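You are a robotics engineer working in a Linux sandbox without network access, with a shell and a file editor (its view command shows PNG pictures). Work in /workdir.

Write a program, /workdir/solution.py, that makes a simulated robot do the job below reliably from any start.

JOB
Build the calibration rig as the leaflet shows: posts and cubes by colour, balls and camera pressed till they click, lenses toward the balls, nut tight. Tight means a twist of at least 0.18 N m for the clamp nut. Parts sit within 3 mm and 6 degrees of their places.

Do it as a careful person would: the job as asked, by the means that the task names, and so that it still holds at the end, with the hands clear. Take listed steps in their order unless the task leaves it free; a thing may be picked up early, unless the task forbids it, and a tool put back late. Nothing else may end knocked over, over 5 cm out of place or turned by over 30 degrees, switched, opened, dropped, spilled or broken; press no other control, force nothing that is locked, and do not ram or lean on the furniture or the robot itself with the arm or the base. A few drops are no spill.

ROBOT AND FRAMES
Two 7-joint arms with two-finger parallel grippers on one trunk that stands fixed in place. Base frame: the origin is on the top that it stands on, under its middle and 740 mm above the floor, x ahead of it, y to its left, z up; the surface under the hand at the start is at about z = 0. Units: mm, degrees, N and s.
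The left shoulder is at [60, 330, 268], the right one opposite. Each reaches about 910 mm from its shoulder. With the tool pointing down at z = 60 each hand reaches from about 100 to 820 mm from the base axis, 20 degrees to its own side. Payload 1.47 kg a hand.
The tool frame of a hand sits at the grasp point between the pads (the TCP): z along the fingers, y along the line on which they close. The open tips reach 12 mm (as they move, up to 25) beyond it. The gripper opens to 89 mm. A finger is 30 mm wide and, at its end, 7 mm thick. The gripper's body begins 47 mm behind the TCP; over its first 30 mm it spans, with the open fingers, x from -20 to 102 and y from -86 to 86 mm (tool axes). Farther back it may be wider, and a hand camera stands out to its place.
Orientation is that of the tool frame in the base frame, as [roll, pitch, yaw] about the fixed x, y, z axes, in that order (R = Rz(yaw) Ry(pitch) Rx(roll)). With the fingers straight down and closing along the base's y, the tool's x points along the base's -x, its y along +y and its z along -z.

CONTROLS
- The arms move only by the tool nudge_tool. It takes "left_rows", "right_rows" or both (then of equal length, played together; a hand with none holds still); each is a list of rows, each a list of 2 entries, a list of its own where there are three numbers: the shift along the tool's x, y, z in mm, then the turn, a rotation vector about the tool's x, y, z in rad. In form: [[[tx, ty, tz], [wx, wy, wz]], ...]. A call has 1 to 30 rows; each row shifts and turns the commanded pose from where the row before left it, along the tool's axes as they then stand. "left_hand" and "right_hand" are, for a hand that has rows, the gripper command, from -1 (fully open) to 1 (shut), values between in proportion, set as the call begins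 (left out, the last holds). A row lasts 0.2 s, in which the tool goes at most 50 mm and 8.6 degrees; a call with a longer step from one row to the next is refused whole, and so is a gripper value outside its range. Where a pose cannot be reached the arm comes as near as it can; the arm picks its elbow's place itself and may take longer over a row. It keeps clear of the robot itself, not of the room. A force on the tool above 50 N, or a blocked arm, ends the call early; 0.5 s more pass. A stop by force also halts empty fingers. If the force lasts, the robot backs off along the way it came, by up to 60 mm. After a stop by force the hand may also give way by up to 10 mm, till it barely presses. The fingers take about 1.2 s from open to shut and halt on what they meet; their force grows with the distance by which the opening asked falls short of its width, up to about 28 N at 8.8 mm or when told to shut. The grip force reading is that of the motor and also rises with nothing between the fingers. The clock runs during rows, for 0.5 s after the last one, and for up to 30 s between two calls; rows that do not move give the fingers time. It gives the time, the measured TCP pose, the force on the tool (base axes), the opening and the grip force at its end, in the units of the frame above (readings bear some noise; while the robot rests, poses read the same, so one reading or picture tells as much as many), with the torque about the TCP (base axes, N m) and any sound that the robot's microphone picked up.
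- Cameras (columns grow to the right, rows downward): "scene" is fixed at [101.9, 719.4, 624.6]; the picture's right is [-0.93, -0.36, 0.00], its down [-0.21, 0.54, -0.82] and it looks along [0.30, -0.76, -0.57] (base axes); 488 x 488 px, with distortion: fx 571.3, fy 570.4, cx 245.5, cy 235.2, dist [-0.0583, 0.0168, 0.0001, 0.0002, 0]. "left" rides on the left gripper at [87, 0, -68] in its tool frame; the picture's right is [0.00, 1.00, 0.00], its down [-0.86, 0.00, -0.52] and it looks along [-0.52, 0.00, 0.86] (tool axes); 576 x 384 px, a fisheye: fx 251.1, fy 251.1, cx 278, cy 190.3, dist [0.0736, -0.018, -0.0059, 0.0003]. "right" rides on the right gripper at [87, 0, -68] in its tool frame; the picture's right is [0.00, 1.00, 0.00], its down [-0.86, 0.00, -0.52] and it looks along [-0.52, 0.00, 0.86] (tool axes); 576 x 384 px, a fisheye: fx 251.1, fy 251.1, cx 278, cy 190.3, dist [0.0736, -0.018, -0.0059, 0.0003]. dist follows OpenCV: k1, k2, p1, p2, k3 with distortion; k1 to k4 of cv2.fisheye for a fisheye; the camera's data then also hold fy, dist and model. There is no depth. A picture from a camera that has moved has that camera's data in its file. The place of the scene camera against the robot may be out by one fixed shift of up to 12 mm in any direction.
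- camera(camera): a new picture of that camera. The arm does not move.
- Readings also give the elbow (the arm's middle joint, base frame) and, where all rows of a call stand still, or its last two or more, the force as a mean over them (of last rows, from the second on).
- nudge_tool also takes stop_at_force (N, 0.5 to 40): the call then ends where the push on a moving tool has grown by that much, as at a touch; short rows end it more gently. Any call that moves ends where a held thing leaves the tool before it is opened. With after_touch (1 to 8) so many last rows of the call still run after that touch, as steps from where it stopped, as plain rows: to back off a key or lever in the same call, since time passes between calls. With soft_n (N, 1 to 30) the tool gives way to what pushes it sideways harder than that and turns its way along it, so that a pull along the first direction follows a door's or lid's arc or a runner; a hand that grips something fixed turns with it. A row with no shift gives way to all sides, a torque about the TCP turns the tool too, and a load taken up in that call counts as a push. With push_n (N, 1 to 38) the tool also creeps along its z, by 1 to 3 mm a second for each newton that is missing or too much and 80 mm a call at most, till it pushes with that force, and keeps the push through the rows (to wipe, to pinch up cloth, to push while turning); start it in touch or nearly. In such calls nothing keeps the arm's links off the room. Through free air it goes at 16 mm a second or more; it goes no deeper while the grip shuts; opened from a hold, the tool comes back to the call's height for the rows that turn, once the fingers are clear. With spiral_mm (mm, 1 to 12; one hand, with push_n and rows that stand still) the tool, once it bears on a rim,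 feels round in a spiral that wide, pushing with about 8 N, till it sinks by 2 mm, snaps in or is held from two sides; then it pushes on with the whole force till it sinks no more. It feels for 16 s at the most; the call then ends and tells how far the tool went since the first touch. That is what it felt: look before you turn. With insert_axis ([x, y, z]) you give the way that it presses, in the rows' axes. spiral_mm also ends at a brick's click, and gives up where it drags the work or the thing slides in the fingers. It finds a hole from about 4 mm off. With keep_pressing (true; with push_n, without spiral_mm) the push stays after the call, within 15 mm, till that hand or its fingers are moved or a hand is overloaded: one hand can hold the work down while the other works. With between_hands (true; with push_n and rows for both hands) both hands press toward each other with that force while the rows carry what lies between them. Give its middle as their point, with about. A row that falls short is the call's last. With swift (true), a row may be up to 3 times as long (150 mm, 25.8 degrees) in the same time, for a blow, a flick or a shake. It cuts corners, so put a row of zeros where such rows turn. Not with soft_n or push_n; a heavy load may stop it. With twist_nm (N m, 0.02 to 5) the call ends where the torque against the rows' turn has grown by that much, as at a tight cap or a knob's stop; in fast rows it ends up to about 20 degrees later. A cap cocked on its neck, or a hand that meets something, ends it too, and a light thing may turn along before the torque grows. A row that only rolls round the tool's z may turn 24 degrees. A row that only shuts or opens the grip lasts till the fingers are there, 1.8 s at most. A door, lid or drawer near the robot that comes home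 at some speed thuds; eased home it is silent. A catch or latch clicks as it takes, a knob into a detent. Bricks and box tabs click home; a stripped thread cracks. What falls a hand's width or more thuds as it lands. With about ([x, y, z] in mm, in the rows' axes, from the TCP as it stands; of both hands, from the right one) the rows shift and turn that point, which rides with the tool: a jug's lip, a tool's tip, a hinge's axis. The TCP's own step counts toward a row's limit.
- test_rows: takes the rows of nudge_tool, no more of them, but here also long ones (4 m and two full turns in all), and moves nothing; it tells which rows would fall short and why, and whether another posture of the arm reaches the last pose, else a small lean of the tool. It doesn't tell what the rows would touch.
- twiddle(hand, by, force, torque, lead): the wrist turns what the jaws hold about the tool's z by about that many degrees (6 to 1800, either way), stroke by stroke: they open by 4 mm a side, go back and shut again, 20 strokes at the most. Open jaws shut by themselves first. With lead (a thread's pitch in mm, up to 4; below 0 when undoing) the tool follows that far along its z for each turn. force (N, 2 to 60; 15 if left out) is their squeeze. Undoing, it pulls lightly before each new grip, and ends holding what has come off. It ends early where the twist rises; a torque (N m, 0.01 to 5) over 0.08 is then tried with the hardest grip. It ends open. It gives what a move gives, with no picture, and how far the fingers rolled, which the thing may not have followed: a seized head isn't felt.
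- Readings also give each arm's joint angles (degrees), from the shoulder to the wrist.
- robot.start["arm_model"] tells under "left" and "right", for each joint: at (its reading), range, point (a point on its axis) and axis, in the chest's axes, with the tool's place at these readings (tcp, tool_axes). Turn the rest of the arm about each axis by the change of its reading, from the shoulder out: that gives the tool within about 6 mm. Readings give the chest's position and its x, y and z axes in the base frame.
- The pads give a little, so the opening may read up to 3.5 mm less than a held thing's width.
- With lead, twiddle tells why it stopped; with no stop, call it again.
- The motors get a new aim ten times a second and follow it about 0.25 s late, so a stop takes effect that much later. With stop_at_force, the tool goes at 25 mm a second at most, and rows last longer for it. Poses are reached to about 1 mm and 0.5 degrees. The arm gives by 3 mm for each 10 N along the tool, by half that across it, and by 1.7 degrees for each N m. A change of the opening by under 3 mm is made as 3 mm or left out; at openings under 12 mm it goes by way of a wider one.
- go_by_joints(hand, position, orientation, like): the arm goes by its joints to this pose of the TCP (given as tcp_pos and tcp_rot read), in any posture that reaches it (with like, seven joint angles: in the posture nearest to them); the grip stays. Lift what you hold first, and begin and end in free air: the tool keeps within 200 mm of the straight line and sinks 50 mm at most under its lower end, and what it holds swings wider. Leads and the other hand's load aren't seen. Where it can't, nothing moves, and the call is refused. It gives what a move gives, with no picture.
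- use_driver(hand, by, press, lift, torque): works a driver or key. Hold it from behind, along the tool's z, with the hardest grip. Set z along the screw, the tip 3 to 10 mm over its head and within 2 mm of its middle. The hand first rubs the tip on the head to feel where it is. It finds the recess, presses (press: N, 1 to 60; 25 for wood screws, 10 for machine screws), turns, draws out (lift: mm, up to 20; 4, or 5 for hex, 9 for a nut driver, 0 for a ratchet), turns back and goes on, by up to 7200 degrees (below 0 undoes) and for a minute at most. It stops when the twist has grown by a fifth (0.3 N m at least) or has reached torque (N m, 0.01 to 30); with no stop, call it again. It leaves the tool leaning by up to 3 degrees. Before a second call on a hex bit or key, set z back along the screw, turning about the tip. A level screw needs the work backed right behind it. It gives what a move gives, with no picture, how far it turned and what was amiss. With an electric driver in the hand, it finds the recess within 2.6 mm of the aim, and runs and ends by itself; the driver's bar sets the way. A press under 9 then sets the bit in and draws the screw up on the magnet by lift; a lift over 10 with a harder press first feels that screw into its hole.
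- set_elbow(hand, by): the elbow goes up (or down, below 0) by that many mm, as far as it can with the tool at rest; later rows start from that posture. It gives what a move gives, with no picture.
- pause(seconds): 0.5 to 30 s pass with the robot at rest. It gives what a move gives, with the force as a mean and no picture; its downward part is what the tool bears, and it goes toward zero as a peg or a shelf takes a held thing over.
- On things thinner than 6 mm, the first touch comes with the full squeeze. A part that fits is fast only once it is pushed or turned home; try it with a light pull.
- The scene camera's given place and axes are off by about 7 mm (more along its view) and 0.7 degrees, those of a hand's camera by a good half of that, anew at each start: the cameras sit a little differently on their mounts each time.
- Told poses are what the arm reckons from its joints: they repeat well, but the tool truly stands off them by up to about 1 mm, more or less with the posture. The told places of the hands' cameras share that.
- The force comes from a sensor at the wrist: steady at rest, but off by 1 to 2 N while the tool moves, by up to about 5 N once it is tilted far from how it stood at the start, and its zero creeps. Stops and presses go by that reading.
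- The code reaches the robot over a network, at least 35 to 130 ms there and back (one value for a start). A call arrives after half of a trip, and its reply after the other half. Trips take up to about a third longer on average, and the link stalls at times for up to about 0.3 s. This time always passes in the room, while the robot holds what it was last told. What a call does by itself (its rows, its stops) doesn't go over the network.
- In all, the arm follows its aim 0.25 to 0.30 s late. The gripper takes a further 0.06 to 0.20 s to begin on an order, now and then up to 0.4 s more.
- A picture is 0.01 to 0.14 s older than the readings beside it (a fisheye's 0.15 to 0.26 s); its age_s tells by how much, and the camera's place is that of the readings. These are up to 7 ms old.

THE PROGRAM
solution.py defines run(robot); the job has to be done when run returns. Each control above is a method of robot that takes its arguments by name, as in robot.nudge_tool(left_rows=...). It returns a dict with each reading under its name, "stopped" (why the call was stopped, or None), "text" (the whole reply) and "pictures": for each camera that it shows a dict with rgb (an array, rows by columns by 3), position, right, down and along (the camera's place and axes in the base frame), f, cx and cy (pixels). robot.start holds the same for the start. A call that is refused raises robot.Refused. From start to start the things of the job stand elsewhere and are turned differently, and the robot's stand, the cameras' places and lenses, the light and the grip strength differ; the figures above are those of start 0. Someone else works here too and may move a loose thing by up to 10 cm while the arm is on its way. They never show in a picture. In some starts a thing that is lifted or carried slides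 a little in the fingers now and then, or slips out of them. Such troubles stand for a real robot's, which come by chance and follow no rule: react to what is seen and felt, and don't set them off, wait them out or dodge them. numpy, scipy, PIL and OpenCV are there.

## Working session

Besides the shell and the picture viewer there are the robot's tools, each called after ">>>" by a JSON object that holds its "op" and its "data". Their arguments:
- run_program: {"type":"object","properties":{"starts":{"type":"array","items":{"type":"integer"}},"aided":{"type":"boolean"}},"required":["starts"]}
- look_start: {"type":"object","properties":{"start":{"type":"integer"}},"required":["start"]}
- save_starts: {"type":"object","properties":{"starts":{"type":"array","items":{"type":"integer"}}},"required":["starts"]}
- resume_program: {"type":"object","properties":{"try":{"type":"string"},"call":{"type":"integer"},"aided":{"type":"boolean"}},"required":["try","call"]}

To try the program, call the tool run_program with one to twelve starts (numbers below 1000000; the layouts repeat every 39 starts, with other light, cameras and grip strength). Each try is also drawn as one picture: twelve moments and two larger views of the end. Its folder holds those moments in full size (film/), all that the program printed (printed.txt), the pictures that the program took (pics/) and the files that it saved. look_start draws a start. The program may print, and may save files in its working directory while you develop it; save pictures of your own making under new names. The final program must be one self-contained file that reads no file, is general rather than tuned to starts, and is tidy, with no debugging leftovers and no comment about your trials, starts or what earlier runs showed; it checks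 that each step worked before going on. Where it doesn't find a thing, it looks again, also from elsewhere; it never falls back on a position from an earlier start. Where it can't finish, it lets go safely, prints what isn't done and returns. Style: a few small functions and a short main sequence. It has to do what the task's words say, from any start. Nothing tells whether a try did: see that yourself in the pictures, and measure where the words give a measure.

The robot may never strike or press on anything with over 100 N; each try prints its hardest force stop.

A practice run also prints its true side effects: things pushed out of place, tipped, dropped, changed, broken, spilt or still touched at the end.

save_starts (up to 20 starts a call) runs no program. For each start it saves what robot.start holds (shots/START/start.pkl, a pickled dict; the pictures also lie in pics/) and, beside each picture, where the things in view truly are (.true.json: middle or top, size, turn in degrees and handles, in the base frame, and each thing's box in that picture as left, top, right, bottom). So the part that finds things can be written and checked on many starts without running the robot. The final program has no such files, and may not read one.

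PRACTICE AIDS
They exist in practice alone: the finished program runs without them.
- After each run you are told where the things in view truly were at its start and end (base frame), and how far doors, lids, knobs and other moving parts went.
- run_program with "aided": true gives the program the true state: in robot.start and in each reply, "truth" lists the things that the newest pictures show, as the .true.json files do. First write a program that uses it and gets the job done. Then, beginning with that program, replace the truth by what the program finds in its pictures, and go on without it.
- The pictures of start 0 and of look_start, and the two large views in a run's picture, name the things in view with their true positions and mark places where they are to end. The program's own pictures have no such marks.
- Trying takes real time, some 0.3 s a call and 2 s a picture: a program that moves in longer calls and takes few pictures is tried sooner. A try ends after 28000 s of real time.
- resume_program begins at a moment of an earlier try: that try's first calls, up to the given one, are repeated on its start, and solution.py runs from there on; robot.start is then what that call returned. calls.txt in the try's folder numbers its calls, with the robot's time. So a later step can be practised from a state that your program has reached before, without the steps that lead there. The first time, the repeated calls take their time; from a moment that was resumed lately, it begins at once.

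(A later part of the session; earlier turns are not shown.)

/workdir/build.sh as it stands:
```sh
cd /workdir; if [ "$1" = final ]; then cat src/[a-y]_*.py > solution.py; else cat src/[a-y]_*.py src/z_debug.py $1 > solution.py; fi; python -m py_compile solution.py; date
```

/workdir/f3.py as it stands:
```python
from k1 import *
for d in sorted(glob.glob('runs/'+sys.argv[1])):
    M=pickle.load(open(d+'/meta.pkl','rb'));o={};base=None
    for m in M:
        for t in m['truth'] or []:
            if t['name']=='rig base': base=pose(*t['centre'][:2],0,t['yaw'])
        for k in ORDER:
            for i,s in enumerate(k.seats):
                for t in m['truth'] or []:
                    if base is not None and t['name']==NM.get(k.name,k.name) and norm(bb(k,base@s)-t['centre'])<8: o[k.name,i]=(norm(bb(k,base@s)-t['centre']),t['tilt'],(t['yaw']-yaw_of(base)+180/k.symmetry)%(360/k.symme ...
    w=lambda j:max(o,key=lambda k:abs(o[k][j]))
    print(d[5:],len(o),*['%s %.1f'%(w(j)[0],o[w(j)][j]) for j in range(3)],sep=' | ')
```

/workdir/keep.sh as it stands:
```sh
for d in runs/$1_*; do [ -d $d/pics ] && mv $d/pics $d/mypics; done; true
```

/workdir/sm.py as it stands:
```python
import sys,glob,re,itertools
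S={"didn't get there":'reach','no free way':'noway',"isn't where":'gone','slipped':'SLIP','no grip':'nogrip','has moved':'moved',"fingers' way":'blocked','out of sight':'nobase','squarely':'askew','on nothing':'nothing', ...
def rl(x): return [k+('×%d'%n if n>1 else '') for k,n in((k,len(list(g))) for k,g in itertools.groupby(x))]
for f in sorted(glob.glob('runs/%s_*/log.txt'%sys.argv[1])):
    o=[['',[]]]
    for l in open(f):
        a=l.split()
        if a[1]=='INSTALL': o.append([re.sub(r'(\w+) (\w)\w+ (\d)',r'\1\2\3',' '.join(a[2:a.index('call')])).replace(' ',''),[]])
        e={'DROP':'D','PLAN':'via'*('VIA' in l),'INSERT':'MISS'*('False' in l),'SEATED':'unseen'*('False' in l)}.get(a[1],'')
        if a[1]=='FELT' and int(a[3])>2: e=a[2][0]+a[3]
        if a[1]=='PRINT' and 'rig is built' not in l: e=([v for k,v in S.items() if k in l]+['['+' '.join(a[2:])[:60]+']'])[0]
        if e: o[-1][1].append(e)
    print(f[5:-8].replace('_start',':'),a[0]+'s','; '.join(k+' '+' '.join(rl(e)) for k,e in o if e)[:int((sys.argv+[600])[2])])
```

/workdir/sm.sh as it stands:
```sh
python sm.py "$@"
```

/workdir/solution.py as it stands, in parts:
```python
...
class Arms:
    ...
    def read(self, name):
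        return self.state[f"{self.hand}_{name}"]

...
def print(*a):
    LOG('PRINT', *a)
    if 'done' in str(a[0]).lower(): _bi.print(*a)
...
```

>>> {"op": "run_program", "data": {"starts": [35,64,65,66,67,68,69,70,71,72,73,74], "aided": true}}

```text
start 35: the program ran to its end; ended at 2592 s after 1365 calls; force stops 0; side effects: none; picture: runs/034_start35/film.png
truly, at the start (base frame, mm): rig base middle [237.0, -62.0, 17.0], turned -1.0 degrees; red post middle [342.0, -392.0, 29.0], turned -90.0 degrees; yellow post middle [342.0, -288.0, 39.0], turned -90.0 degrees; blue post middle [398.0, -340.0, 49.0], turned -90.0 degrees; red post middle [342.0, -340.0, 29.0], turned -90.0 degrees; blue post middle [398.0, -392.0, 49.0], turned -90.0 degrees; yellow post middle [398.0, -288.0, 39.0], turned -90.0 degrees; green tag cube middle [276.0, 145.0, 17.0], turned -114.0 degrees; orange tag cube middle [79.0, 204.0, 17.0], turned -167.0 degrees; camera mast middle [410.0, 120.0, 66.0], turned -90.0 degrees; camera bracket middle [487.0, 244.0, 9.0], turned 10.0 degrees; marker ball middle [144.0, -192.0, 11.0], turned -80.0 degrees; marker ball middle [222.0, -340.0, 19.0], turned -90.0 degrees; marker ball middle [216.0, -456.0, 11.0], turned 79.0 degrees; marker ball middle [278.0, -288.0, 19.0], turned -90.0 degrees; marker ball middle [278.0, -340.0, 19.0], turned -90.0 degrees
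truly, at the end (base frame, mm): rig base middle [237.0, -62.0, 17.0], turned -1.0 degrees; red post middle [350.0, -23.0, 38.0], turned -101.0 degrees; yellow post middle [281.0, -120.0, 48.0], turned -51.0 degrees; blue post middle [349.0, -103.0, 58.0], turned -31.0 degrees; red post middle [211.0, -120.0, 38.0], turned -78.0 degrees; blue post middle [282.0, -4.0, 58.0], turned -57.0 degrees; yellow post middle [212.0, -4.0, 48.0], turned -110.0 degrees; green tag cube middle [147.0, -117.0, 29.0], turned -1.0 degrees; orange tag cube middle [148.0, -5.0, 29.0], turned -90.0 degrees; camera mast middle [130.0, -61.0, 75.0], turned -91.0 degrees; camera bracket middle [153.0, -61.0, 123.0], turned -1.0 degrees; marker ball middle [211.0, -120.0, 73.0], turned -136.0 degrees; marker ball middle [282.0, -4.0, 113.0], turned -93.0 degrees; marker ball middle [350.0, -23.0, 73.0], turned 113.0 degrees; marker ball middle [281.0, -120.0, 93.0], turned -101.0 degrees; marker ball middle [349.0, -103.0, 113.0], turned -94.0 degrees
Done: the rig is built.

start 64: the program ran to its end; ended at 2521 s after 1344 calls; force stops 0; side effects: none; picture: runs/034_start64/film.png
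truly, at the start (base frame, mm): rig base middle [331.0, 173.0, 17.0], turned 39.0 degrees; red post middle [392.0, -142.0, 29.0], turned -90.0 degrees; yellow post middle [392.0, -38.0, 39.0], turned -90.0 degrees; blue post middle [448.0, -90.0, 49.0], turned -90.0 degrees; red post middle [392.0, -90.0, 29.0], turned -90.0 degrees; blue post middle [448.0, -142.0, 49.0], turned -90.0 degrees; yellow post middle [448.0, -38.0, 39.0], turned -90.0 degrees; green tag cube middle [226.0, 398.0, 17.0], turned -73.0 degrees; orange tag cube middle [120.0, 458.0, 17.0], turned -155.0 degrees; camera mast middle [460.0, 370.0, 66.0], turned -90.0 degrees; camera bracket middle [331.0, 590.0, 9.0], turned -86.0 degrees; marker ball middle [118.0, 43.0, 11.0], turned -62.0 degrees; marker ball middle [272.0, -90.0, 19.0], turned -90.0 degrees; marker ball middle [111.0, -61.0, 11.0], turned 136.0 degrees; marker ball middle [322.0, -12.0, 12.0], turned 142.0 degrees; marker ball middle [328.0, -90.0, 19.0], turned -90.0 degrees
truly, at the end (base frame, mm): rig base middle [331.0, 173.0, 17.0], turned 39.0 degrees; red post middle [394.0, 275.0, 38.0], turned -96.0 degrees; yellow post middle [276.0, 203.0, 48.0], turned -75.0 degrees; blue post middle [444.0, 213.0, 58.0], turned -16.0 degrees; red post middle [348.0, 112.0, 38.0], turned -11.0 degrees; blue post middle [330.0, 246.0, 58.0], turned -5.0 degrees; yellow post middle [403.0, 157.0, 48.0], turned -170.0 degrees; green tag cube middle [297.0, 74.0, 29.0], turned -141.0 degrees; orange tag cube middle [226.0, 160.0, 29.0], turned -141.0 degrees; camera mast middle [249.0, 106.0, 75.0], turned -141.0 degrees; camera bracket middle [266.0, 120.0, 123.0], turned 39.0 degrees; marker ball middle [394.0, 275.0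, 73.0], turned 10.0 degrees; marker ball middle [403.0, 157.0, 93.0], turned 157.0 degrees; marker ball middle [276.0, 203.0, 93.0], turned -126.0 degrees; marker ball middle [444.0, 213.0, 113.0], turned -157.0 degrees; marker ball middle [330.0, 246.0, 113.0], turned -179.0 degrees
Done: the rig is built.

start 65: the program ran to its end; ended at 2098 s after 1088 calls; force stops 0; side effects: none; picture: runs/034_start65/film.png
truly, at the start (base frame, mm): rig base middle [393.0, -35.0, 17.0], turned -82.0 degrees; red post middle [392.0, -342.0, 29.0], turned -90.0 degrees; yellow post middle [392.0, -238.0, 39.0], turned -90.0 degrees; blue post middle [448.0, -290.0, 49.0], turned -90.0 degrees; red post middle [392.0, -290.0, 29.0], turned -90.0 degrees; blue post middle [448.0, -342.0, 49.0], turned -90.0 degrees; yellow post middle [448.0, -238.0, 39.0], turned -90.0 degrees; green tag cube middle [116.0, 79.0, 17.0], turned 45.0 degrees; orange tag cube middle [168.0, 202.0, 17.0], turned 79.0 degrees; camera mast middle [460.0, 170.0, 66.0], turned -90.0 degrees; camera bracket middle [354.0, 251.0, 9.0], turned 84.0 degrees; marker ball middle [254.0, -48.0, 11.0], turned 32.0 degrees; marker ball middle [217.0, -236.0, 11.0], turned 84.0 degrees; marker ball middle [167.0, -250.0, 11.0], turned -50.0 degrees; marker ball middle [331.0, -214.0, 13.0], turned -173.0 degrees; marker ball middle [328.0, -290.0, 19.0], turned -90.0 degrees
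truly, at the end (base frame, mm): rig base middle [393.0, -35.0, 17.0], turned -82.0 degrees; red post middle [332.0, -19.0, 38.0], turned -42.0 degrees; yellow post middle [448.0, -2.0, 48.0], turned 33.0 degrees; blue post middle [457.0, -72.0, 58.0], turned 31.0 degrees; red post middle [449.0, -142.0, 38.0], turned 6.0 degrees; blue post middle [369.0, -153.0, 58.0], turned 47.0 degrees; yellow post middle [342.0, -88.0, 48.0], turned 4.0 degrees; green tag cube middle [325.0, 46.0, 29.0], turned -82.0 degrees; orange tag cube middle [436.0, 61.0, 29.0], turned 8.0 degrees; camera mast middle [379.0, 70.0, 75.0], turned 8.0 degrees; camera bracket middle [382.0, 48.0, 123.0], turned -82.0 degrees; marker ball middle [449.0, -142.0, 73.0], turned -158.0 degrees; marker ball middle [342.0, -88.0, 93.0], turned -170.0 degrees; marker ball middle [369.0, -153.0, 113.0], turned 68.0 degrees; marker ball middle [448.0, -2.0, 93.0], turned -171.0 degrees; marker ball middle [457.0, -72.0, 113.0], turned -75.0 degrees
Done: the rig is built.

start 66: the program ran to its end; ended at 2289 s after 1258 calls; force stops 0; side effects: none; picture: runs/034_start66/film.png
truly, at the start (base frame, mm): rig base middle [234.0, 63.0, 17.0], turned 81.0 degrees; red post middle [392.0, -242.0, 29.0], turned -90.0 degrees; yellow post middle [392.0, -138.0, 39.0], turned -90.0 degrees; blue post middle [448.0, -190.0, 49.0], turned -90.0 degrees; red post middle [392.0, -190.0, 29.0], turned -90.0 degrees; blue post middle [448.0, -242.0, 49.0], turned -90.0 degrees; yellow post middle [448.0, -138.0, 39.0], turned -90.0 degrees; green tag cube middle [375.0, 169.0, 17.0], turned 101.0 degrees; orange tag cube middle [217.0, 351.0, 17.0], turned 3.0 degrees; camera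 mast middle [460.0, 270.0, 66.0], turned -90.0 degrees; camera bracket middle [452.0, 67.0, 9.0], turned -82.0 degrees; marker ball middle [272.0, -138.0, 19.0], turned -90.0 degrees; marker ball middle [149.0, -175.0, 11.0], turned -44.0 degrees; marker ball middle [180.0, -304.0, 11.0], turned -28.0 degrees; marker ball middle [328.0, -138.0, 19.0], turned -90.0 degrees; marker ball middle [328.0, -190.0, 19.0], turned -90.0 degrees
truly, at the end (base frame, mm): rig base middle [233.0, 63.0, 17.0], turned 81.0 degrees; red post middle [212.0, 181.0, 38.0], turned -136.0 degrees; yellow post middle [172.0, 48.0, 48.0], turned -38.0 degrees; blue post middle [183.0, 117.0, 58.0], turned -41.0 degrees; red post middle [287.0, 30.0, 38.0], turned 47.0 degrees; blue post middle [290.0, 169.0, 58.0], turned 4.0 degrees; yellow post middle [298.0, 99.0, 48.0], turned 42.0 degrees; green tag cube middle [275.0, -34.0, 29.0], turned 171.0 degrees; orange tag cube middle [164.0, -17.0, 29.0], turned -9.0 degrees; camera mast middle [217.0, -42.0, 75.0], turned -99.0 degrees; camera bracket middle [221.0, -20.0, 123.0], turned 81.0 degrees; marker ball middle [287.0, 30.0, 73.0], turned -71.0 degrees; marker ball middle [212.0, 181.0, 73.0], turned -24.0 degrees; marker ball middle [298.0, 99.0, 93.0], turned -142.0 degrees; marker ball middle [290.0, 169.0, 113.0], turned -74.0 degrees; marker ball middle [172.0, 48.0, 93.0], turned -108.0 degrees
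Done: the rig is built.

start 67: the program ran to its end; ended at 1543 s after 838 calls; force stops 0; side effects: none; picture: runs/034_start67/film.png
truly, at the start (base frame, mm): rig base middle [319.0, 80.0, 17.0], turned 155.0 degrees; red post middle [342.0, -242.0, 29.0], turned -90.0 degrees; yellow post middle [342.0, -138.0, 39.0], turned -90.0 degrees; blue post middle [398.0, -190.0, 49.0], turned -90.0 degrees; red post middle [342.0, -190.0, 29.0], turned -90.0 degrees; blue post middle [398.0, -242.0, 49.0], turned -90.0 degrees; yellow post middle [398.0, -138.0, 39.0], turned -90.0 degrees; green tag cube middle [186.0, 315.0, 17.0], turned -124.0 degrees; orange tag cube middle [302.0, 333.0, 17.0], turned -12.0 degrees; camera mast middle [410.0, 270.0, 66.0], turned -90.0 degrees; camera bracket middle [482.0, 283.0, 9.0], turned 99.0 degrees; marker ball middle [102.0, -34.0, 11.0], turned 28.0 degrees; marker ball middle [222.0, -190.0, 19.0], turned -90.0 degrees; marker ball middle [352.0, -363.0, 11.0], turned 24.0 degrees; marker ball middle [306.0, -101.0, 11.0], turned 14.0 degrees; marker ball middle [278.0, -190.0, 19.0], turned -90.0 degrees
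truly, at the end (base frame, mm): rig base middle [319.0, 80.0, 17.0], turned 155.0 degrees; red post middle [200.0, 92.0, 38.0], turned -2.0 degrees; yellow post middle [304.0, 152.0, 48.0], turned -28.0 degrees; blue post middle [254.0, 47.0, 58.0], turned -129.0 degrees; red post middle [367.0, 122.0, 38.0], turned 37.0 degrees; blue post middle [235.0, 164.0, 58.0], turned 23.0 degrees; yellow post middle [317.0, 17.0, 48.0], turned 28.0 degrees; green tag cube middle [424.0, 92.0, 29.0], turned -26.0 degrees; orange tag cube middle [377.0, -9.0, 29.0], turned -115.0 degrees; camera mast middle [416.0, 34.0, 75.0], turned -115.0 degrees; camera bracket middle [395.0, 44.0, 123.0], turned 154.0 degrees; marker ball middle [367.0, 122.0, 73.0], turned -11.0 degrees; marker ball middle [317.0, 17.0, 93.0], turned -175.0 degrees; marker ball middle [235.0, 164.0, 113.0], turned -143.0 degrees; marker ball middle [200.0, 92.0, 73.0], turned 140.0 degrees; marker ball middle [254.0, 47.0, 113.0], turned -87.0 degrees
Done: the rig is built.

start 68: the program ran to its end; ended at 1684 s after 903 calls; force stops 0; side effects: none; picture: runs/034_start68/film.png
truly, at the start (base frame, mm): rig base middle [346.0, 103.0, 17.0], turned 23.0 degrees; red post middle [392.0, -192.0, 29.0], turned -90.0 degrees; yellow post middle [392.0, -88.0, 39.0], turned -90.0 degrees; blue post middle [448.0, -140.0, 49.0], turned -90.0 degrees; red post middle [392.0, -140.0, 29.0], turned -90.0 degrees; blue post middle [448.0, -192.0, 49.0], turned -90.0 degrees; yellow post middle [448.0, -88.0, 39.0], turned -90.0 degrees; green tag cube middle [167.0, 307.0, 17.0], turned -170.0 degrees; orange tag cube middle [284.0, 303.0, 17.0], turned 164.0 degrees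; camera mast middle [460.0, 320.0, 66.0], turned -90.0 degrees; camera bracket middle [512.0, 434.0, 9.0], turned 136.0 degrees; marker ball middle [239.0, -85.0, 12.0], turned -136.0 degrees; marker ball middle [92.0, 7.0, 11.0], turned 74.0 degrees; marker ball middle [222.0, -287.0, 11.0], turned -148.0 degrees; marker ball middle [328.0, -88.0, 19.0], turned -90.0 degrees; marker ball middle [328.0, -140.0, 19.0], turned -90.0 degrees
truly, at the end (base frame, mm): rig base middle [346.0, 103.0, 17.0], turned 23.0 degrees; red post middle [434.0, 184.0, 38.0], turned -116.0 degrees; yellow post middle [301.0, 146.0, 48.0], turned 10.0 degrees; blue post middle [364.0, 173.0, 58.0], turned -167.0 degrees; red post middle [346.0, 39.0, 38.0], turned -80.0 degrees; blue post middle [466.0, 110.0, 58.0], turned -66.0 degrees; yellow post middle [410.0, 67.0, 48.0], turned 28.0 degrees; green tag cube middle [286.0, 15.0, 29.0], turned 113.0 degrees; orange tag cube middle [241.0, 118.0, 29.0], turned -157.0 degrees; camera mast middle [248.0, 60.0, 75.0], turned -157.0 degrees; camera bracket middle [269.0, 70.0, 123.0], turned 23.0 degrees; marker ball middle [301.0, 146.0, 93.0], turned 147.0 degrees; marker ball middle [434.0, 184.0, 73.0], turned 9.0 degrees; marker ball middle [346.0, 39.0, 73.0], turned -171.0 degrees; marker ball middle [410.0, 67.0, 93.0], turned -42.0 degrees; marker ball middle [364.0, 173.0, 113.0], turned -64.0 degrees
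Done: the rig is built.

start 69: the program ran to its end; ended at 1637 s after 902 calls; force stops 0; side effects: none; picture: runs/034_start69/film.png
truly, at the start (base frame, mm): rig base middle [363.0, 49.0, 17.0], turned -81.0 degrees; red post middle [392.0, -242.0, 29.0], turned -90.0 degrees; yellow post middle [392.0, -138.0, 39.0], turned -90.0 degrees; blue post middle [448.0, -190.0, 49.0], turned -90.0 degrees; red post middle [392.0, -190.0, 29.0], turned -90.0 degrees; blue post middle [448.0, -242.0, 49.0], turned -90.0 degrees; yellow post middle [448.0, -138.0, 39.0], turned -90.0 degrees; green tag cube middle [166.0, 270.0, 17.0], turned -15.0 degrees; orange tag cube middle [330.0, 325.0, 17.0], turned 42.0 degrees; camera mast middle [460.0, 270.0, 66.0], turned -90.0 degrees; camera bracket middle [201.0, 93.0, 9.0], turned -39.0 degrees; marker ball middle [172.0, -53.0, 11.0], turned -103.0 degrees; marker ball middle [292.0, -301.0, 11.0], turned 87.0 degrees; marker ball middle [134.0, -167.0, 11.0], turned -31.0 degrees; marker ball middle [328.0, -138.0, 19.0], turned -90.0 degrees; marker ball middle [328.0, -190.0, 19.0], turned -90.0 degrees
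truly, at the end (base frame, mm): rig base middle [363.0, 49.0, 17.0], turned -81.0 degrees; red post middle [302.0, 65.0, 38.0], turned -31.0 degrees; yellow post middle [416.0, 84.0, 48.0], turned -70.0 degrees; blue post middle [342.0, -68.0, 58.0], turned 5.0 degrees; red post middle [420.0, -56.0, 38.0], turned -96.0 degrees; blue post middle [427.0, 14.0, 58.0], turned -64.0 degrees; yellow post middle [312.0, -5.0, 48.0], turned -27.0 degrees; green tag cube middle [293.0, 129.0, 29.0], turned -81.0 degrees; orange tag cube middle [403.0, 148.0, 29.0], turned 9.0 degrees; camera bracket middle [349.0, 132.0, 123.0], turned -81.0 degrees; marker ball middle [416.0, 84.0, 93.0], turned -36.0 degrees; marker ball middle [312.0, -5.0, 93.0], turned 86.0 degrees; marker ball middle [342.0, -68.0, 113.0], turned -141.0 degrees; marker ball middle [420.0, -56.0, 73.0], turned -55.0 degrees; marker ball middle [302.0, 65.0, 73.0], turned -53.0 degrees; marker ball middle [427.0, 14.0, 113.0], turned -170.0 degrees
Done: the rig is built.

start 70: the program ran to its end; ended at 1812 s after 1031 calls; force stops 0; side effects: none; picture: runs/034_start70/film.png
truly, at the start (base frame, mm): rig base middle [357.0, -44.0, 17.0], turned 154.0 degrees; red post middle [392.0, -342.0, 29.0], turned -90.0 degrees; yellow post middle [392.0, -238.0, 39.0], turned -90.0 degrees; blue post middle [448.0, -290.0, 49.0], turned -90.0 degrees; red post middle [392.0, -290.0, 29.0], turned -90.0 degrees; blue post middle [448.0, -342.0, 49.0], turned -90.0 degrees; yellow post middle [448.0, -238.0, 39.0], turned -90.0 degrees; green tag cube middle [272.0, 125.0, 17.0], turned -92.0 degrees; orange tag cube middle [151.0, 249.0, 17.0], turned 170.0 degrees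; camera mast middle [460.0, 170.0, 66.0], turned -90.0 degrees; camera bracket middle [448.0, 272.0, 9.0], turned 60.0 degrees; marker ball middle [237.0, -248.0, 11.0], turned 77.0 degrees; marker ball middle [193.0, -224.0, 11.0], turned 88.0 degrees; marker ball middle [228.0, -371.0, 11.0], turned -56.0 degrees; marker ball middle [328.0, -238.0, 19.0], turned -90.0 degrees; marker ball middle [328.0, -290.0, 19.0], turned -90.0 degrees
truly, at the end (base frame, mm): rig base middle [357.0, -44.0, 17.0], turned 154.0 degrees; red post middle [405.0, -3.0, 38.0], turned -53.0 degrees; red post middle [239.0, -29.0, 38.0], turned 52.0 degrees; blue post middle [274.0, 43.0, 58.0], turned -51.0 degrees; yellow post middle [354.0, -106.0, 48.0], turned -67.0 degrees; green tag cube middle [462.0, -34.0, 29.0], turned 64.0 degrees; orange tag cube middle [413.0, -134.0, 29.0], turned 64.0 degrees; camera mast middle [453.0, -91.0, 75.0], turned -116.0 degrees; camera bracket middle [433.0, -81.0, 123.0], turned 153.0 degrees; marker ball middle [239.0, -29.0, 73.0], turned 1.0 degrees; marker ball middle [274.0, 43.0, 113.0], turned -146.0 degrees; marker ball middle [405.0, -3.0, 73.0], turned 65.0 degrees; marker ball middle [354.0, -106.0, 93.0], turned -96.0 degrees; clamp nut middle [451.0, -90.0, 137.0], turned 0.0 degrees; stereo camera middle [414.0, -71.0, 142.0], turned 153.0 degrees; leaflet middle [644.0, -52.0, 133.0], turned -90.0 degrees
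Done: the rig is built.

start 71: the program ran to its end; ended at 1746 s after 966 calls; force stops 0; side effects: none; picture: runs/034_start71/film.png
truly, at the start (base frame, mm): rig base middle [314.0, 9.0, 17.0], turned -30.0 degrees; red post middle [392.0, -292.0, 29.0], turned -90.0 degrees; yellow post middle [392.0, -188.0, 39.0], turned -90.0 degrees; blue post middle [448.0, -240.0, 49.0], turned -90.0 degrees; red post middle [392.0, -240.0, 29.0], turned -90.0 degrees; blue post middle [448.0, -292.0, 49.0], turned -90.0 degrees; yellow post middle [448.0, -188.0, 39.0], turned -90.0 degrees; green tag cube middle [180.0, 196.0, 17.0], turned 11.0 degrees; orange tag cube middle [186.0, 309.0, 17.0], turned -161.0 degrees; camera mast middle [460.0, 220.0, 66.0], turned -90.0 degrees; camera bracket middle [354.0, 390.0, 9.0], turned 101.0 degrees; marker ball middle [162.0, -162.0, 11.0], turned -8.0 degrees; marker ball middle [244.0, -269.0, 12.0], turned -104.0 degrees; marker ball middle [370.0, -418.0, 11.0], turned 72.0 degrees; marker ball middle [359.0, -186.0, 11.0], turned -147.0 degrees; marker ball middle [328.0, -240.0, 19.0], turned -90.0 degrees
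truly, at the end (base frame, mm): rig base middle [314.0, 9.0, 17.0], turned -30.0 degrees; red post middle [432.0, -13.0, 38.0], turned -127.0 degrees; yellow post middle [321.0, 72.0, 48.0], turned 22.0 degrees; blue post middle [392.0, -82.0, 58.0], turned 54.0 degrees; red post middle [264.0, -28.0, 38.0], turned -22.0 degrees; blue post middle [382.0, 37.0, 58.0], turned -60.0 degrees; yellow post middle [323.0, -64.0, 48.0], turned -28.0 degrees; green tag cube middle [208.0, 6.0, 29.0], turned -120.0 degrees; orange tag cube middle [265.0, 103.0, 29.0], turned 150.0 degrees; camera mast middle [222.0, 63.0, 75.0], turned -120.0 degrees; camera bracket middle [241.0, 52.0, 123.0], turned -31.0 degrees; marker ball middle [323.0, -64.0, 93.0], turned -150.0 degrees; marker ball middle [432.0, -13.0, 73.0], turned -137.0 degrees; marker ball middle [264.0, -28.0, 73.0], turned -150.0 degrees; marker ball middle [392.0, -82.0, 113.0], turned -150.0 degrees; marker ball middle [321.0, 72.0, 93.0], turned -65.0 degrees
Done: the rig is built.

start 72: the program ran to its end; ended at 1948 s after 1086 calls; force stops 0; side effects: none; picture: runs/034_start72/film.png
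truly, at the start (base frame, mm): rig base middle [284.0, 124.0, 17.0], turned -84.0 degrees; red post middle [292.0, -192.0, 29.0], turned -90.0 degrees; yellow post middle [292.0, -88.0, 39.0], turned -90.0 degrees; blue post middle [348.0, -140.0, 49.0], turned -90.0 degrees; red post middle [292.0, -140.0, 29.0], turned -90.0 degrees; blue post middle [348.0, -192.0, 49.0], turned -90.0 degrees; yellow post middle [348.0, -88.0, 39.0], turned -90.0 degrees; green tag cube middle [68.0, 119.0, 17.0], turned -137.0 degrees; orange tag cube middle [189.0, 308.0, 17.0], turned -133.0 degrees; camera mast middle [360.0, 320.0, 66.0], turned -90.0 degrees; camera bracket middle [491.0, 385.0, 9.0], turned 5.0 degrees; marker ball middle [151.0, 94.0, 11.0], turned -14.0 degrees; marker ball middle [147.0, -29.0, 11.0], turned -35.0 degrees; marker ball middle [46.0, -152.0, 11.0], turned -155.0 degrees; marker ball middle [212.0, -57.0, 12.0], turned 141.0 degrees; marker ball middle [228.0, -140.0, 19.0], turned -90.0 degrees
truly, at the end (base frame, mm): rig base middle [284.0, 124.0, 17.0], turned -84.0 degrees; red post middle [335.0, 16.0, 38.0], turned -38.0 degrees; yellow post middle [339.0, 155.0, 48.0], turned -143.0 degrees; blue post middle [347.0, 86.0, 58.0], turned -52.0 degrees; red post middle [223.0, 142.0, 38.0], turned -76.0 degrees; blue post middle [257.0, 7.0, 58.0], turned -149.0 degrees; yellow post middle [231.0, 73.0, 48.0], turned -50.0 degrees; green tag cube middle [218.0, 207.0, 29.0], turned -174.0 degrees; orange tag cube middle [329.0, 219.0, 29.0], turned 96.0 degrees; camera mast middle [272.0, 230.0, 75.0], turned -84.0 degrees; camera bracket middle [275.0, 208.0, 123.0], turned -84.0 degrees; marker ball middle [335.0, 16.0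, 73.0], turned 172.0 degrees; marker ball middle [223.0, 142.0, 73.0], turned 96.0 degrees; marker ball middle [257.0, 7.0, 113.0], turned -158.0 degrees; marker ball middle [339.0, 155.0, 93.0], turned -159.0 degrees; marker ball middle [231.0, 73.0, 93.0], turned -73.0 degrees
Done: the rig is built.

start 73: the program ran to its end; ended at 1758 s after 941 calls; force stops 0; side effects: none; picture: runs/034_start73/film.png
truly, at the start (base frame, mm): rig base middle [336.0, 87.0, 17.0], turned 165.0 degrees; red post middle [392.0, -192.0, 29.0], turned -90.0 degrees; yellow post middle [392.0, -88.0, 39.0], turned -90.0 degrees; blue post middle [448.0, -140.0, 49.0], turned -90.0 degrees; red post middle [392.0, -140.0, 29.0], turned -90.0 degrees; blue post middle [448.0, -192.0, 49.0], turned -90.0 degrees; yellow post middle [448.0, -88.0, 39.0], turned -90.0 degrees; green tag cube middle [307.0, 256.0, 17.0], turned -152.0 degrees; orange tag cube middle [137.0, 218.0, 17.0], turned 108.0 degrees; camera mast middle [460.0, 320.0, 66.0], turned -90.0 degrees; camera bracket middle [320.0, 465.0, 9.0], turned 153.0 degrees; marker ball middle [228.0, -84.0, 11.0], turned -2.0 degrees; marker ball middle [134.0, -117.0, 11.0], turned -61.0 degrees; marker ball middle [287.0, -263.0, 11.0], turned -178.0 degrees; marker ball middle [328.0, -88.0, 19.0], turned -90.0 degrees; marker ball middle [356.0, -175.0, 11.0], turned 3.0 degrees
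truly, at the end (base frame, mm): rig base middle [336.0, 87.0, 17.0], turned 165.0 degrees; red post middle [216.0, 78.0, 38.0], turned 4.0 degrees; yellow post middle [345.0, 25.0, 48.0], turned 26.0 degrees; blue post middle [277.0, 43.0, 58.0], turned 159.0 degrees; red post middle [375.0, 137.0, 38.0], turned -63.0 degrees; blue post middle [237.0, 156.0, 58.0], turned -87.0 degrees; yellow post middle [307.0, 155.0, 48.0], turned -14.0 degrees; green tag cube middle [438.0, 118.0, 29.0], turned -105.0 degrees; orange tag cube middle [408.0, 9.0, 29.0], turned 75.0 degrees; camera mast middle [439.0, 59.0, 75.0], turned -105.0 degrees; camera bracket middle [417.0, 65.0, 123.0], turned 165.0 degrees; marker ball middle [216.0, 78.0, 73.0], turned 135.0 degrees; marker ball middle [307.0, 155.0, 93.0], turned -149.0 degrees; marker ball middle [375.0, 137.0, 73.0], turned -35.0 degrees; marker ball middle [277.0, 43.0, 113.0], turned -70.0 degrees; marker ball middle [345.0, 25.0, 93.0], turned -166.0 degrees
Done: the rig is built.

start 74: the program ran to its end; ended at 1595 s after 920 calls; force stops 0; side effects: none; picture: runs/034_start74/film.png
truly, at the start (base frame, mm): rig base middle [237.0, -62.0, 17.0], turned -1.0 degrees; red post middle [342.0, -392.0, 29.0], turned -90.0 degrees; yellow post middle [342.0, -288.0, 39.0], turned -90.0 degrees; blue post middle [398.0, -340.0, 49.0], turned -90.0 degrees; red post middle [342.0, -340.0, 29.0], turned -90.0 degrees; blue post middle [398.0, -392.0, 49.0], turned -90.0 degrees; yellow post middle [398.0, -288.0, 39.0], turned -90.0 degrees; green tag cube middle [276.0, 145.0, 17.0], turned -114.0 degrees; orange tag cube middle [79.0, 204.0, 17.0], turned -167.0 degrees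; camera mast middle [410.0, 120.0, 66.0], turned -90.0 degrees; camera bracket middle [487.0, 244.0, 9.0], turned 10.0 degrees; marker ball middle [144.0, -192.0, 11.0], turned -80.0 degrees; marker ball middle [222.0, -340.0, 19.0], turned -90.0 degrees; marker ball middle [216.0, -456.0, 11.0], turned 79.0 degrees; marker ball middle [278.0, -288.0, 19.0], turned -90.0 degrees; marker ball middle [278.0, -340.0, 19.0], turned -90.0 degrees
truly, at the end (base frame, mm): rig base middle [237.0, -62.0, 17.0], turned -1.0 degrees; red post middle [350.0, -23.0, 38.0], turned 13.0 degrees; yellow post middle [281.0, -121.0, 48.0], turned -75.0 degrees; blue post middle [350.0, -103.0, 58.0], turned 51.0 degrees; red post middle [211.0, -120.0, 38.0], turned -91.0 degrees; blue post middle [283.0, -4.0, 58.0], turned 81.0 degrees; yellow post middle [212.0, -4.0, 48.0], turned -35.0 degrees; green tag cube middle [147.0, -118.0, 29.0], turned -90.0 degrees; orange tag cube middle [147.0, -5.0, 29.0], turned -90.0 degrees; camera mast middle [130.0, -61.0, 75.0], turned -1.0 degrees; camera bracket middle [153.0, -61.0, 123.0], turned -1.0 degrees; marker ball middle [283.0, -4.0, 113.0], turned -164.0 degrees; marker ball middle [350.0, -103.0, 113.0], turned -139.0 degrees; marker ball middle [212.0, -4.0, 93.0], turned -150.0 degrees; marker ball middle [350.0, -23.0, 73.0], turned -147.0 degrees; marker ball middle [211.0, -120.0, 73.0], turned -72.0 degrees
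Done: the rig is built.
```

```bash
cd /workdir; sh keep.sh 034; sh sm.sh 034 | cut -c1-420
```

```text
034:35 3026s bluep0 SLIP via MISS; ball0 SLIP via; ball1 via; bracket0 SLIP
034:64 2803s ball0 via; ball1 p5; ball4 via gone; ball5 gone via SLIP; bracket0 SLIP; nut0 p3
034:65 2483s ball1 via; ball2 via; ball5 via; camera0 moved gone
034:66 2735s orangec0 via; ball0 via; ball3 via; ball5 nogrip gone
034:67 1997s nut0 p3; camera0 p3
034:68 2071s ball0 p4; ball2 via
034:69 2109s ball5 via; camera0 via
034:70 2331s mast0 moved; ball1 via moved via; ball4 via; ball5 p7; camera0 p3
034:71 2173s ball0 via p3; ball3 via; ball5 via
034:72 2307s greenc0 moved gone; ball2 via; ball5 via; nut0 via
034:73 2161s ball2 via; ball3 via
034:74 1987s ball0 p5; ball3 p5; ball4 via; nut0 via p7
```

```bash
cd /workdir; ls -d runs/034* | wc -l; python f3.py '034*' | cut -c1-200 | tail -14; for d in runs/034*; do grep -h 'screw_home' $d/log.txt | tail -1 | sed 's/.*STOP//' | cut -c1-110; done | sort | uniq -c
```

```text
12
034_start35 | 15 | ball 1.6 | mast 0.0 | mast -1.0
034_start64 | 15 | ball 1.5 | mast 0.0 | mast -1.0
034_start65 | 15 | ball 1.5 | mast 0.0 | mast 1.0
034_start66 | 15 | ball 1.4 | mast 0.0 | bracket -1.0
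034_start67 | 15 | ball 1.8 | mast 0.0 | mast -1.0
034_start68 | 16 | green cube 1.6 | mast 0.0 | mast 1.0
034_start69 | 15 | orange cube 1.8 | mast 0.0 | bracket -1.0
034_start70 | 17 | ball 2.0 | mast 0.0 | mast -1.0
034_start71 | 15 | ball 1.4 | mast 0.0 | mast 1.0
034_start72 | 15 | ball 1.5 | mast 0.0 | mast 2.0
034_start73 | 15 | ball 1.2 | mast 0.0 | bracket -2.0
034_start74 | 15 | green cube 1.9 | mast 0.0 | orange cube 1.0
      1  the twist at the wrist rose to the torque asked for fingers rolled: 115.0 / strokes: 3 / stopped: the twist a
      3  the twist at the wrist rose to the torque asked for fingers rolled: 116.0 / strokes: 3 / stopped: the twist a
      2  the twist at the wrist rose to the torque asked for fingers rolled: 140.0 / strokes: 3 / stopped: the twist a
      1  the twist at the wrist rose to the torque asked for fingers rolled: 173.0 / strokes: 4 / stopped: the twist a
      2  the twist at the wrist rose to the torque asked for fingers rolled: 183.0 / strokes: 4 / stopped: the twist a
      1  the twist at the wrist rose to the torque asked for fingers rolled: 184.0 / strokes: 4 / stopped: the twist a
      1  the twist at the wrist rose to the torque asked for fingers rolled: 262.0 / strokes: 4 / stopped: the twist a
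      1  the twist at the wrist rose to the torque asked for fingers rolled: 263.0 / strokes: 4 / stopped: the twist a
```

View /workdir/runs/034_start35/film.png

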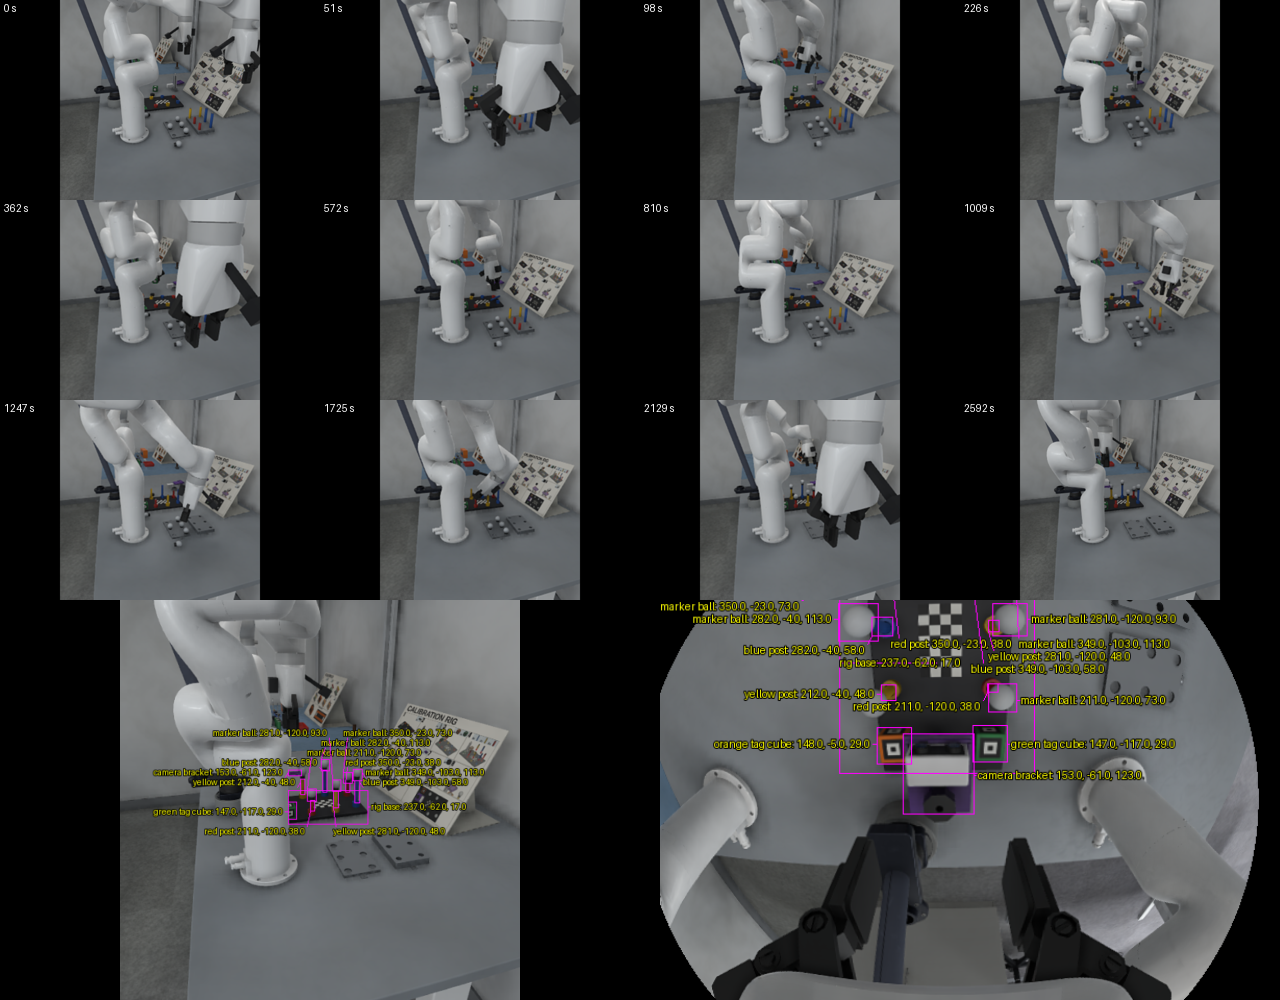

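```bash
cd /workdir && cp -r src src_bak034 && sh build.sh final && wc -l solution.py && awk 'length>130{print FILENAME": "FNR": "length}' solution.py; python -m pyflakes solution.py 2>&1 | head -5; python - <<'E'
import ast,re,collections
s=open('/workdir/solution.py').read();t=ast.parse(s)
words=collections.Counter(re.findall(r'[A-Za-z_]\w*',s))
names=[n.name for n in ast.walk(t) if isinstance(n,(ast.FunctionDef,ast.ClassDef))]+[x.id for n in t.body if isinstance(n,ast.Assign) for x in ast.walk(n.targets[0]) if isinstance(x,ast.Name)]+[a.asname or a.name for n in t.body if isinstance(n,(ast.Import,ast.ImportFrom)) for a in n.names]
print('unused',[n for n in names if words[n]<2])
print('longest',sorted((n.end_lineno-n.lineno+1,n.name) for n in ast.walk(t) if isinstance(n,ast.FunctionDef))[-5:])
E
grep -nE 'truth|open\(|pickle|imread|imwrite|sleep|start [0-9]|TODO' solution.py; grep -n '#' solution.py | grep -v -- '-----' | cut -c1-150; sh build.sh
```

```text
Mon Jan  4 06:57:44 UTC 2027
1639 solution.py
python3.13: No module named pyflakes
unused ['run']
longest [(19, 'measure'), (19, 'plan_move'), (20, 'get_bearings'), (22, 'deliver'), (28, 'pick')]
475:# Where on the pads a part may sit: off their middle, back from their tips, and what that costs.
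1364:# Offsets at which a part feels for its seat, across and along the line on which the fingers close.
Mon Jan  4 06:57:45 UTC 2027
```

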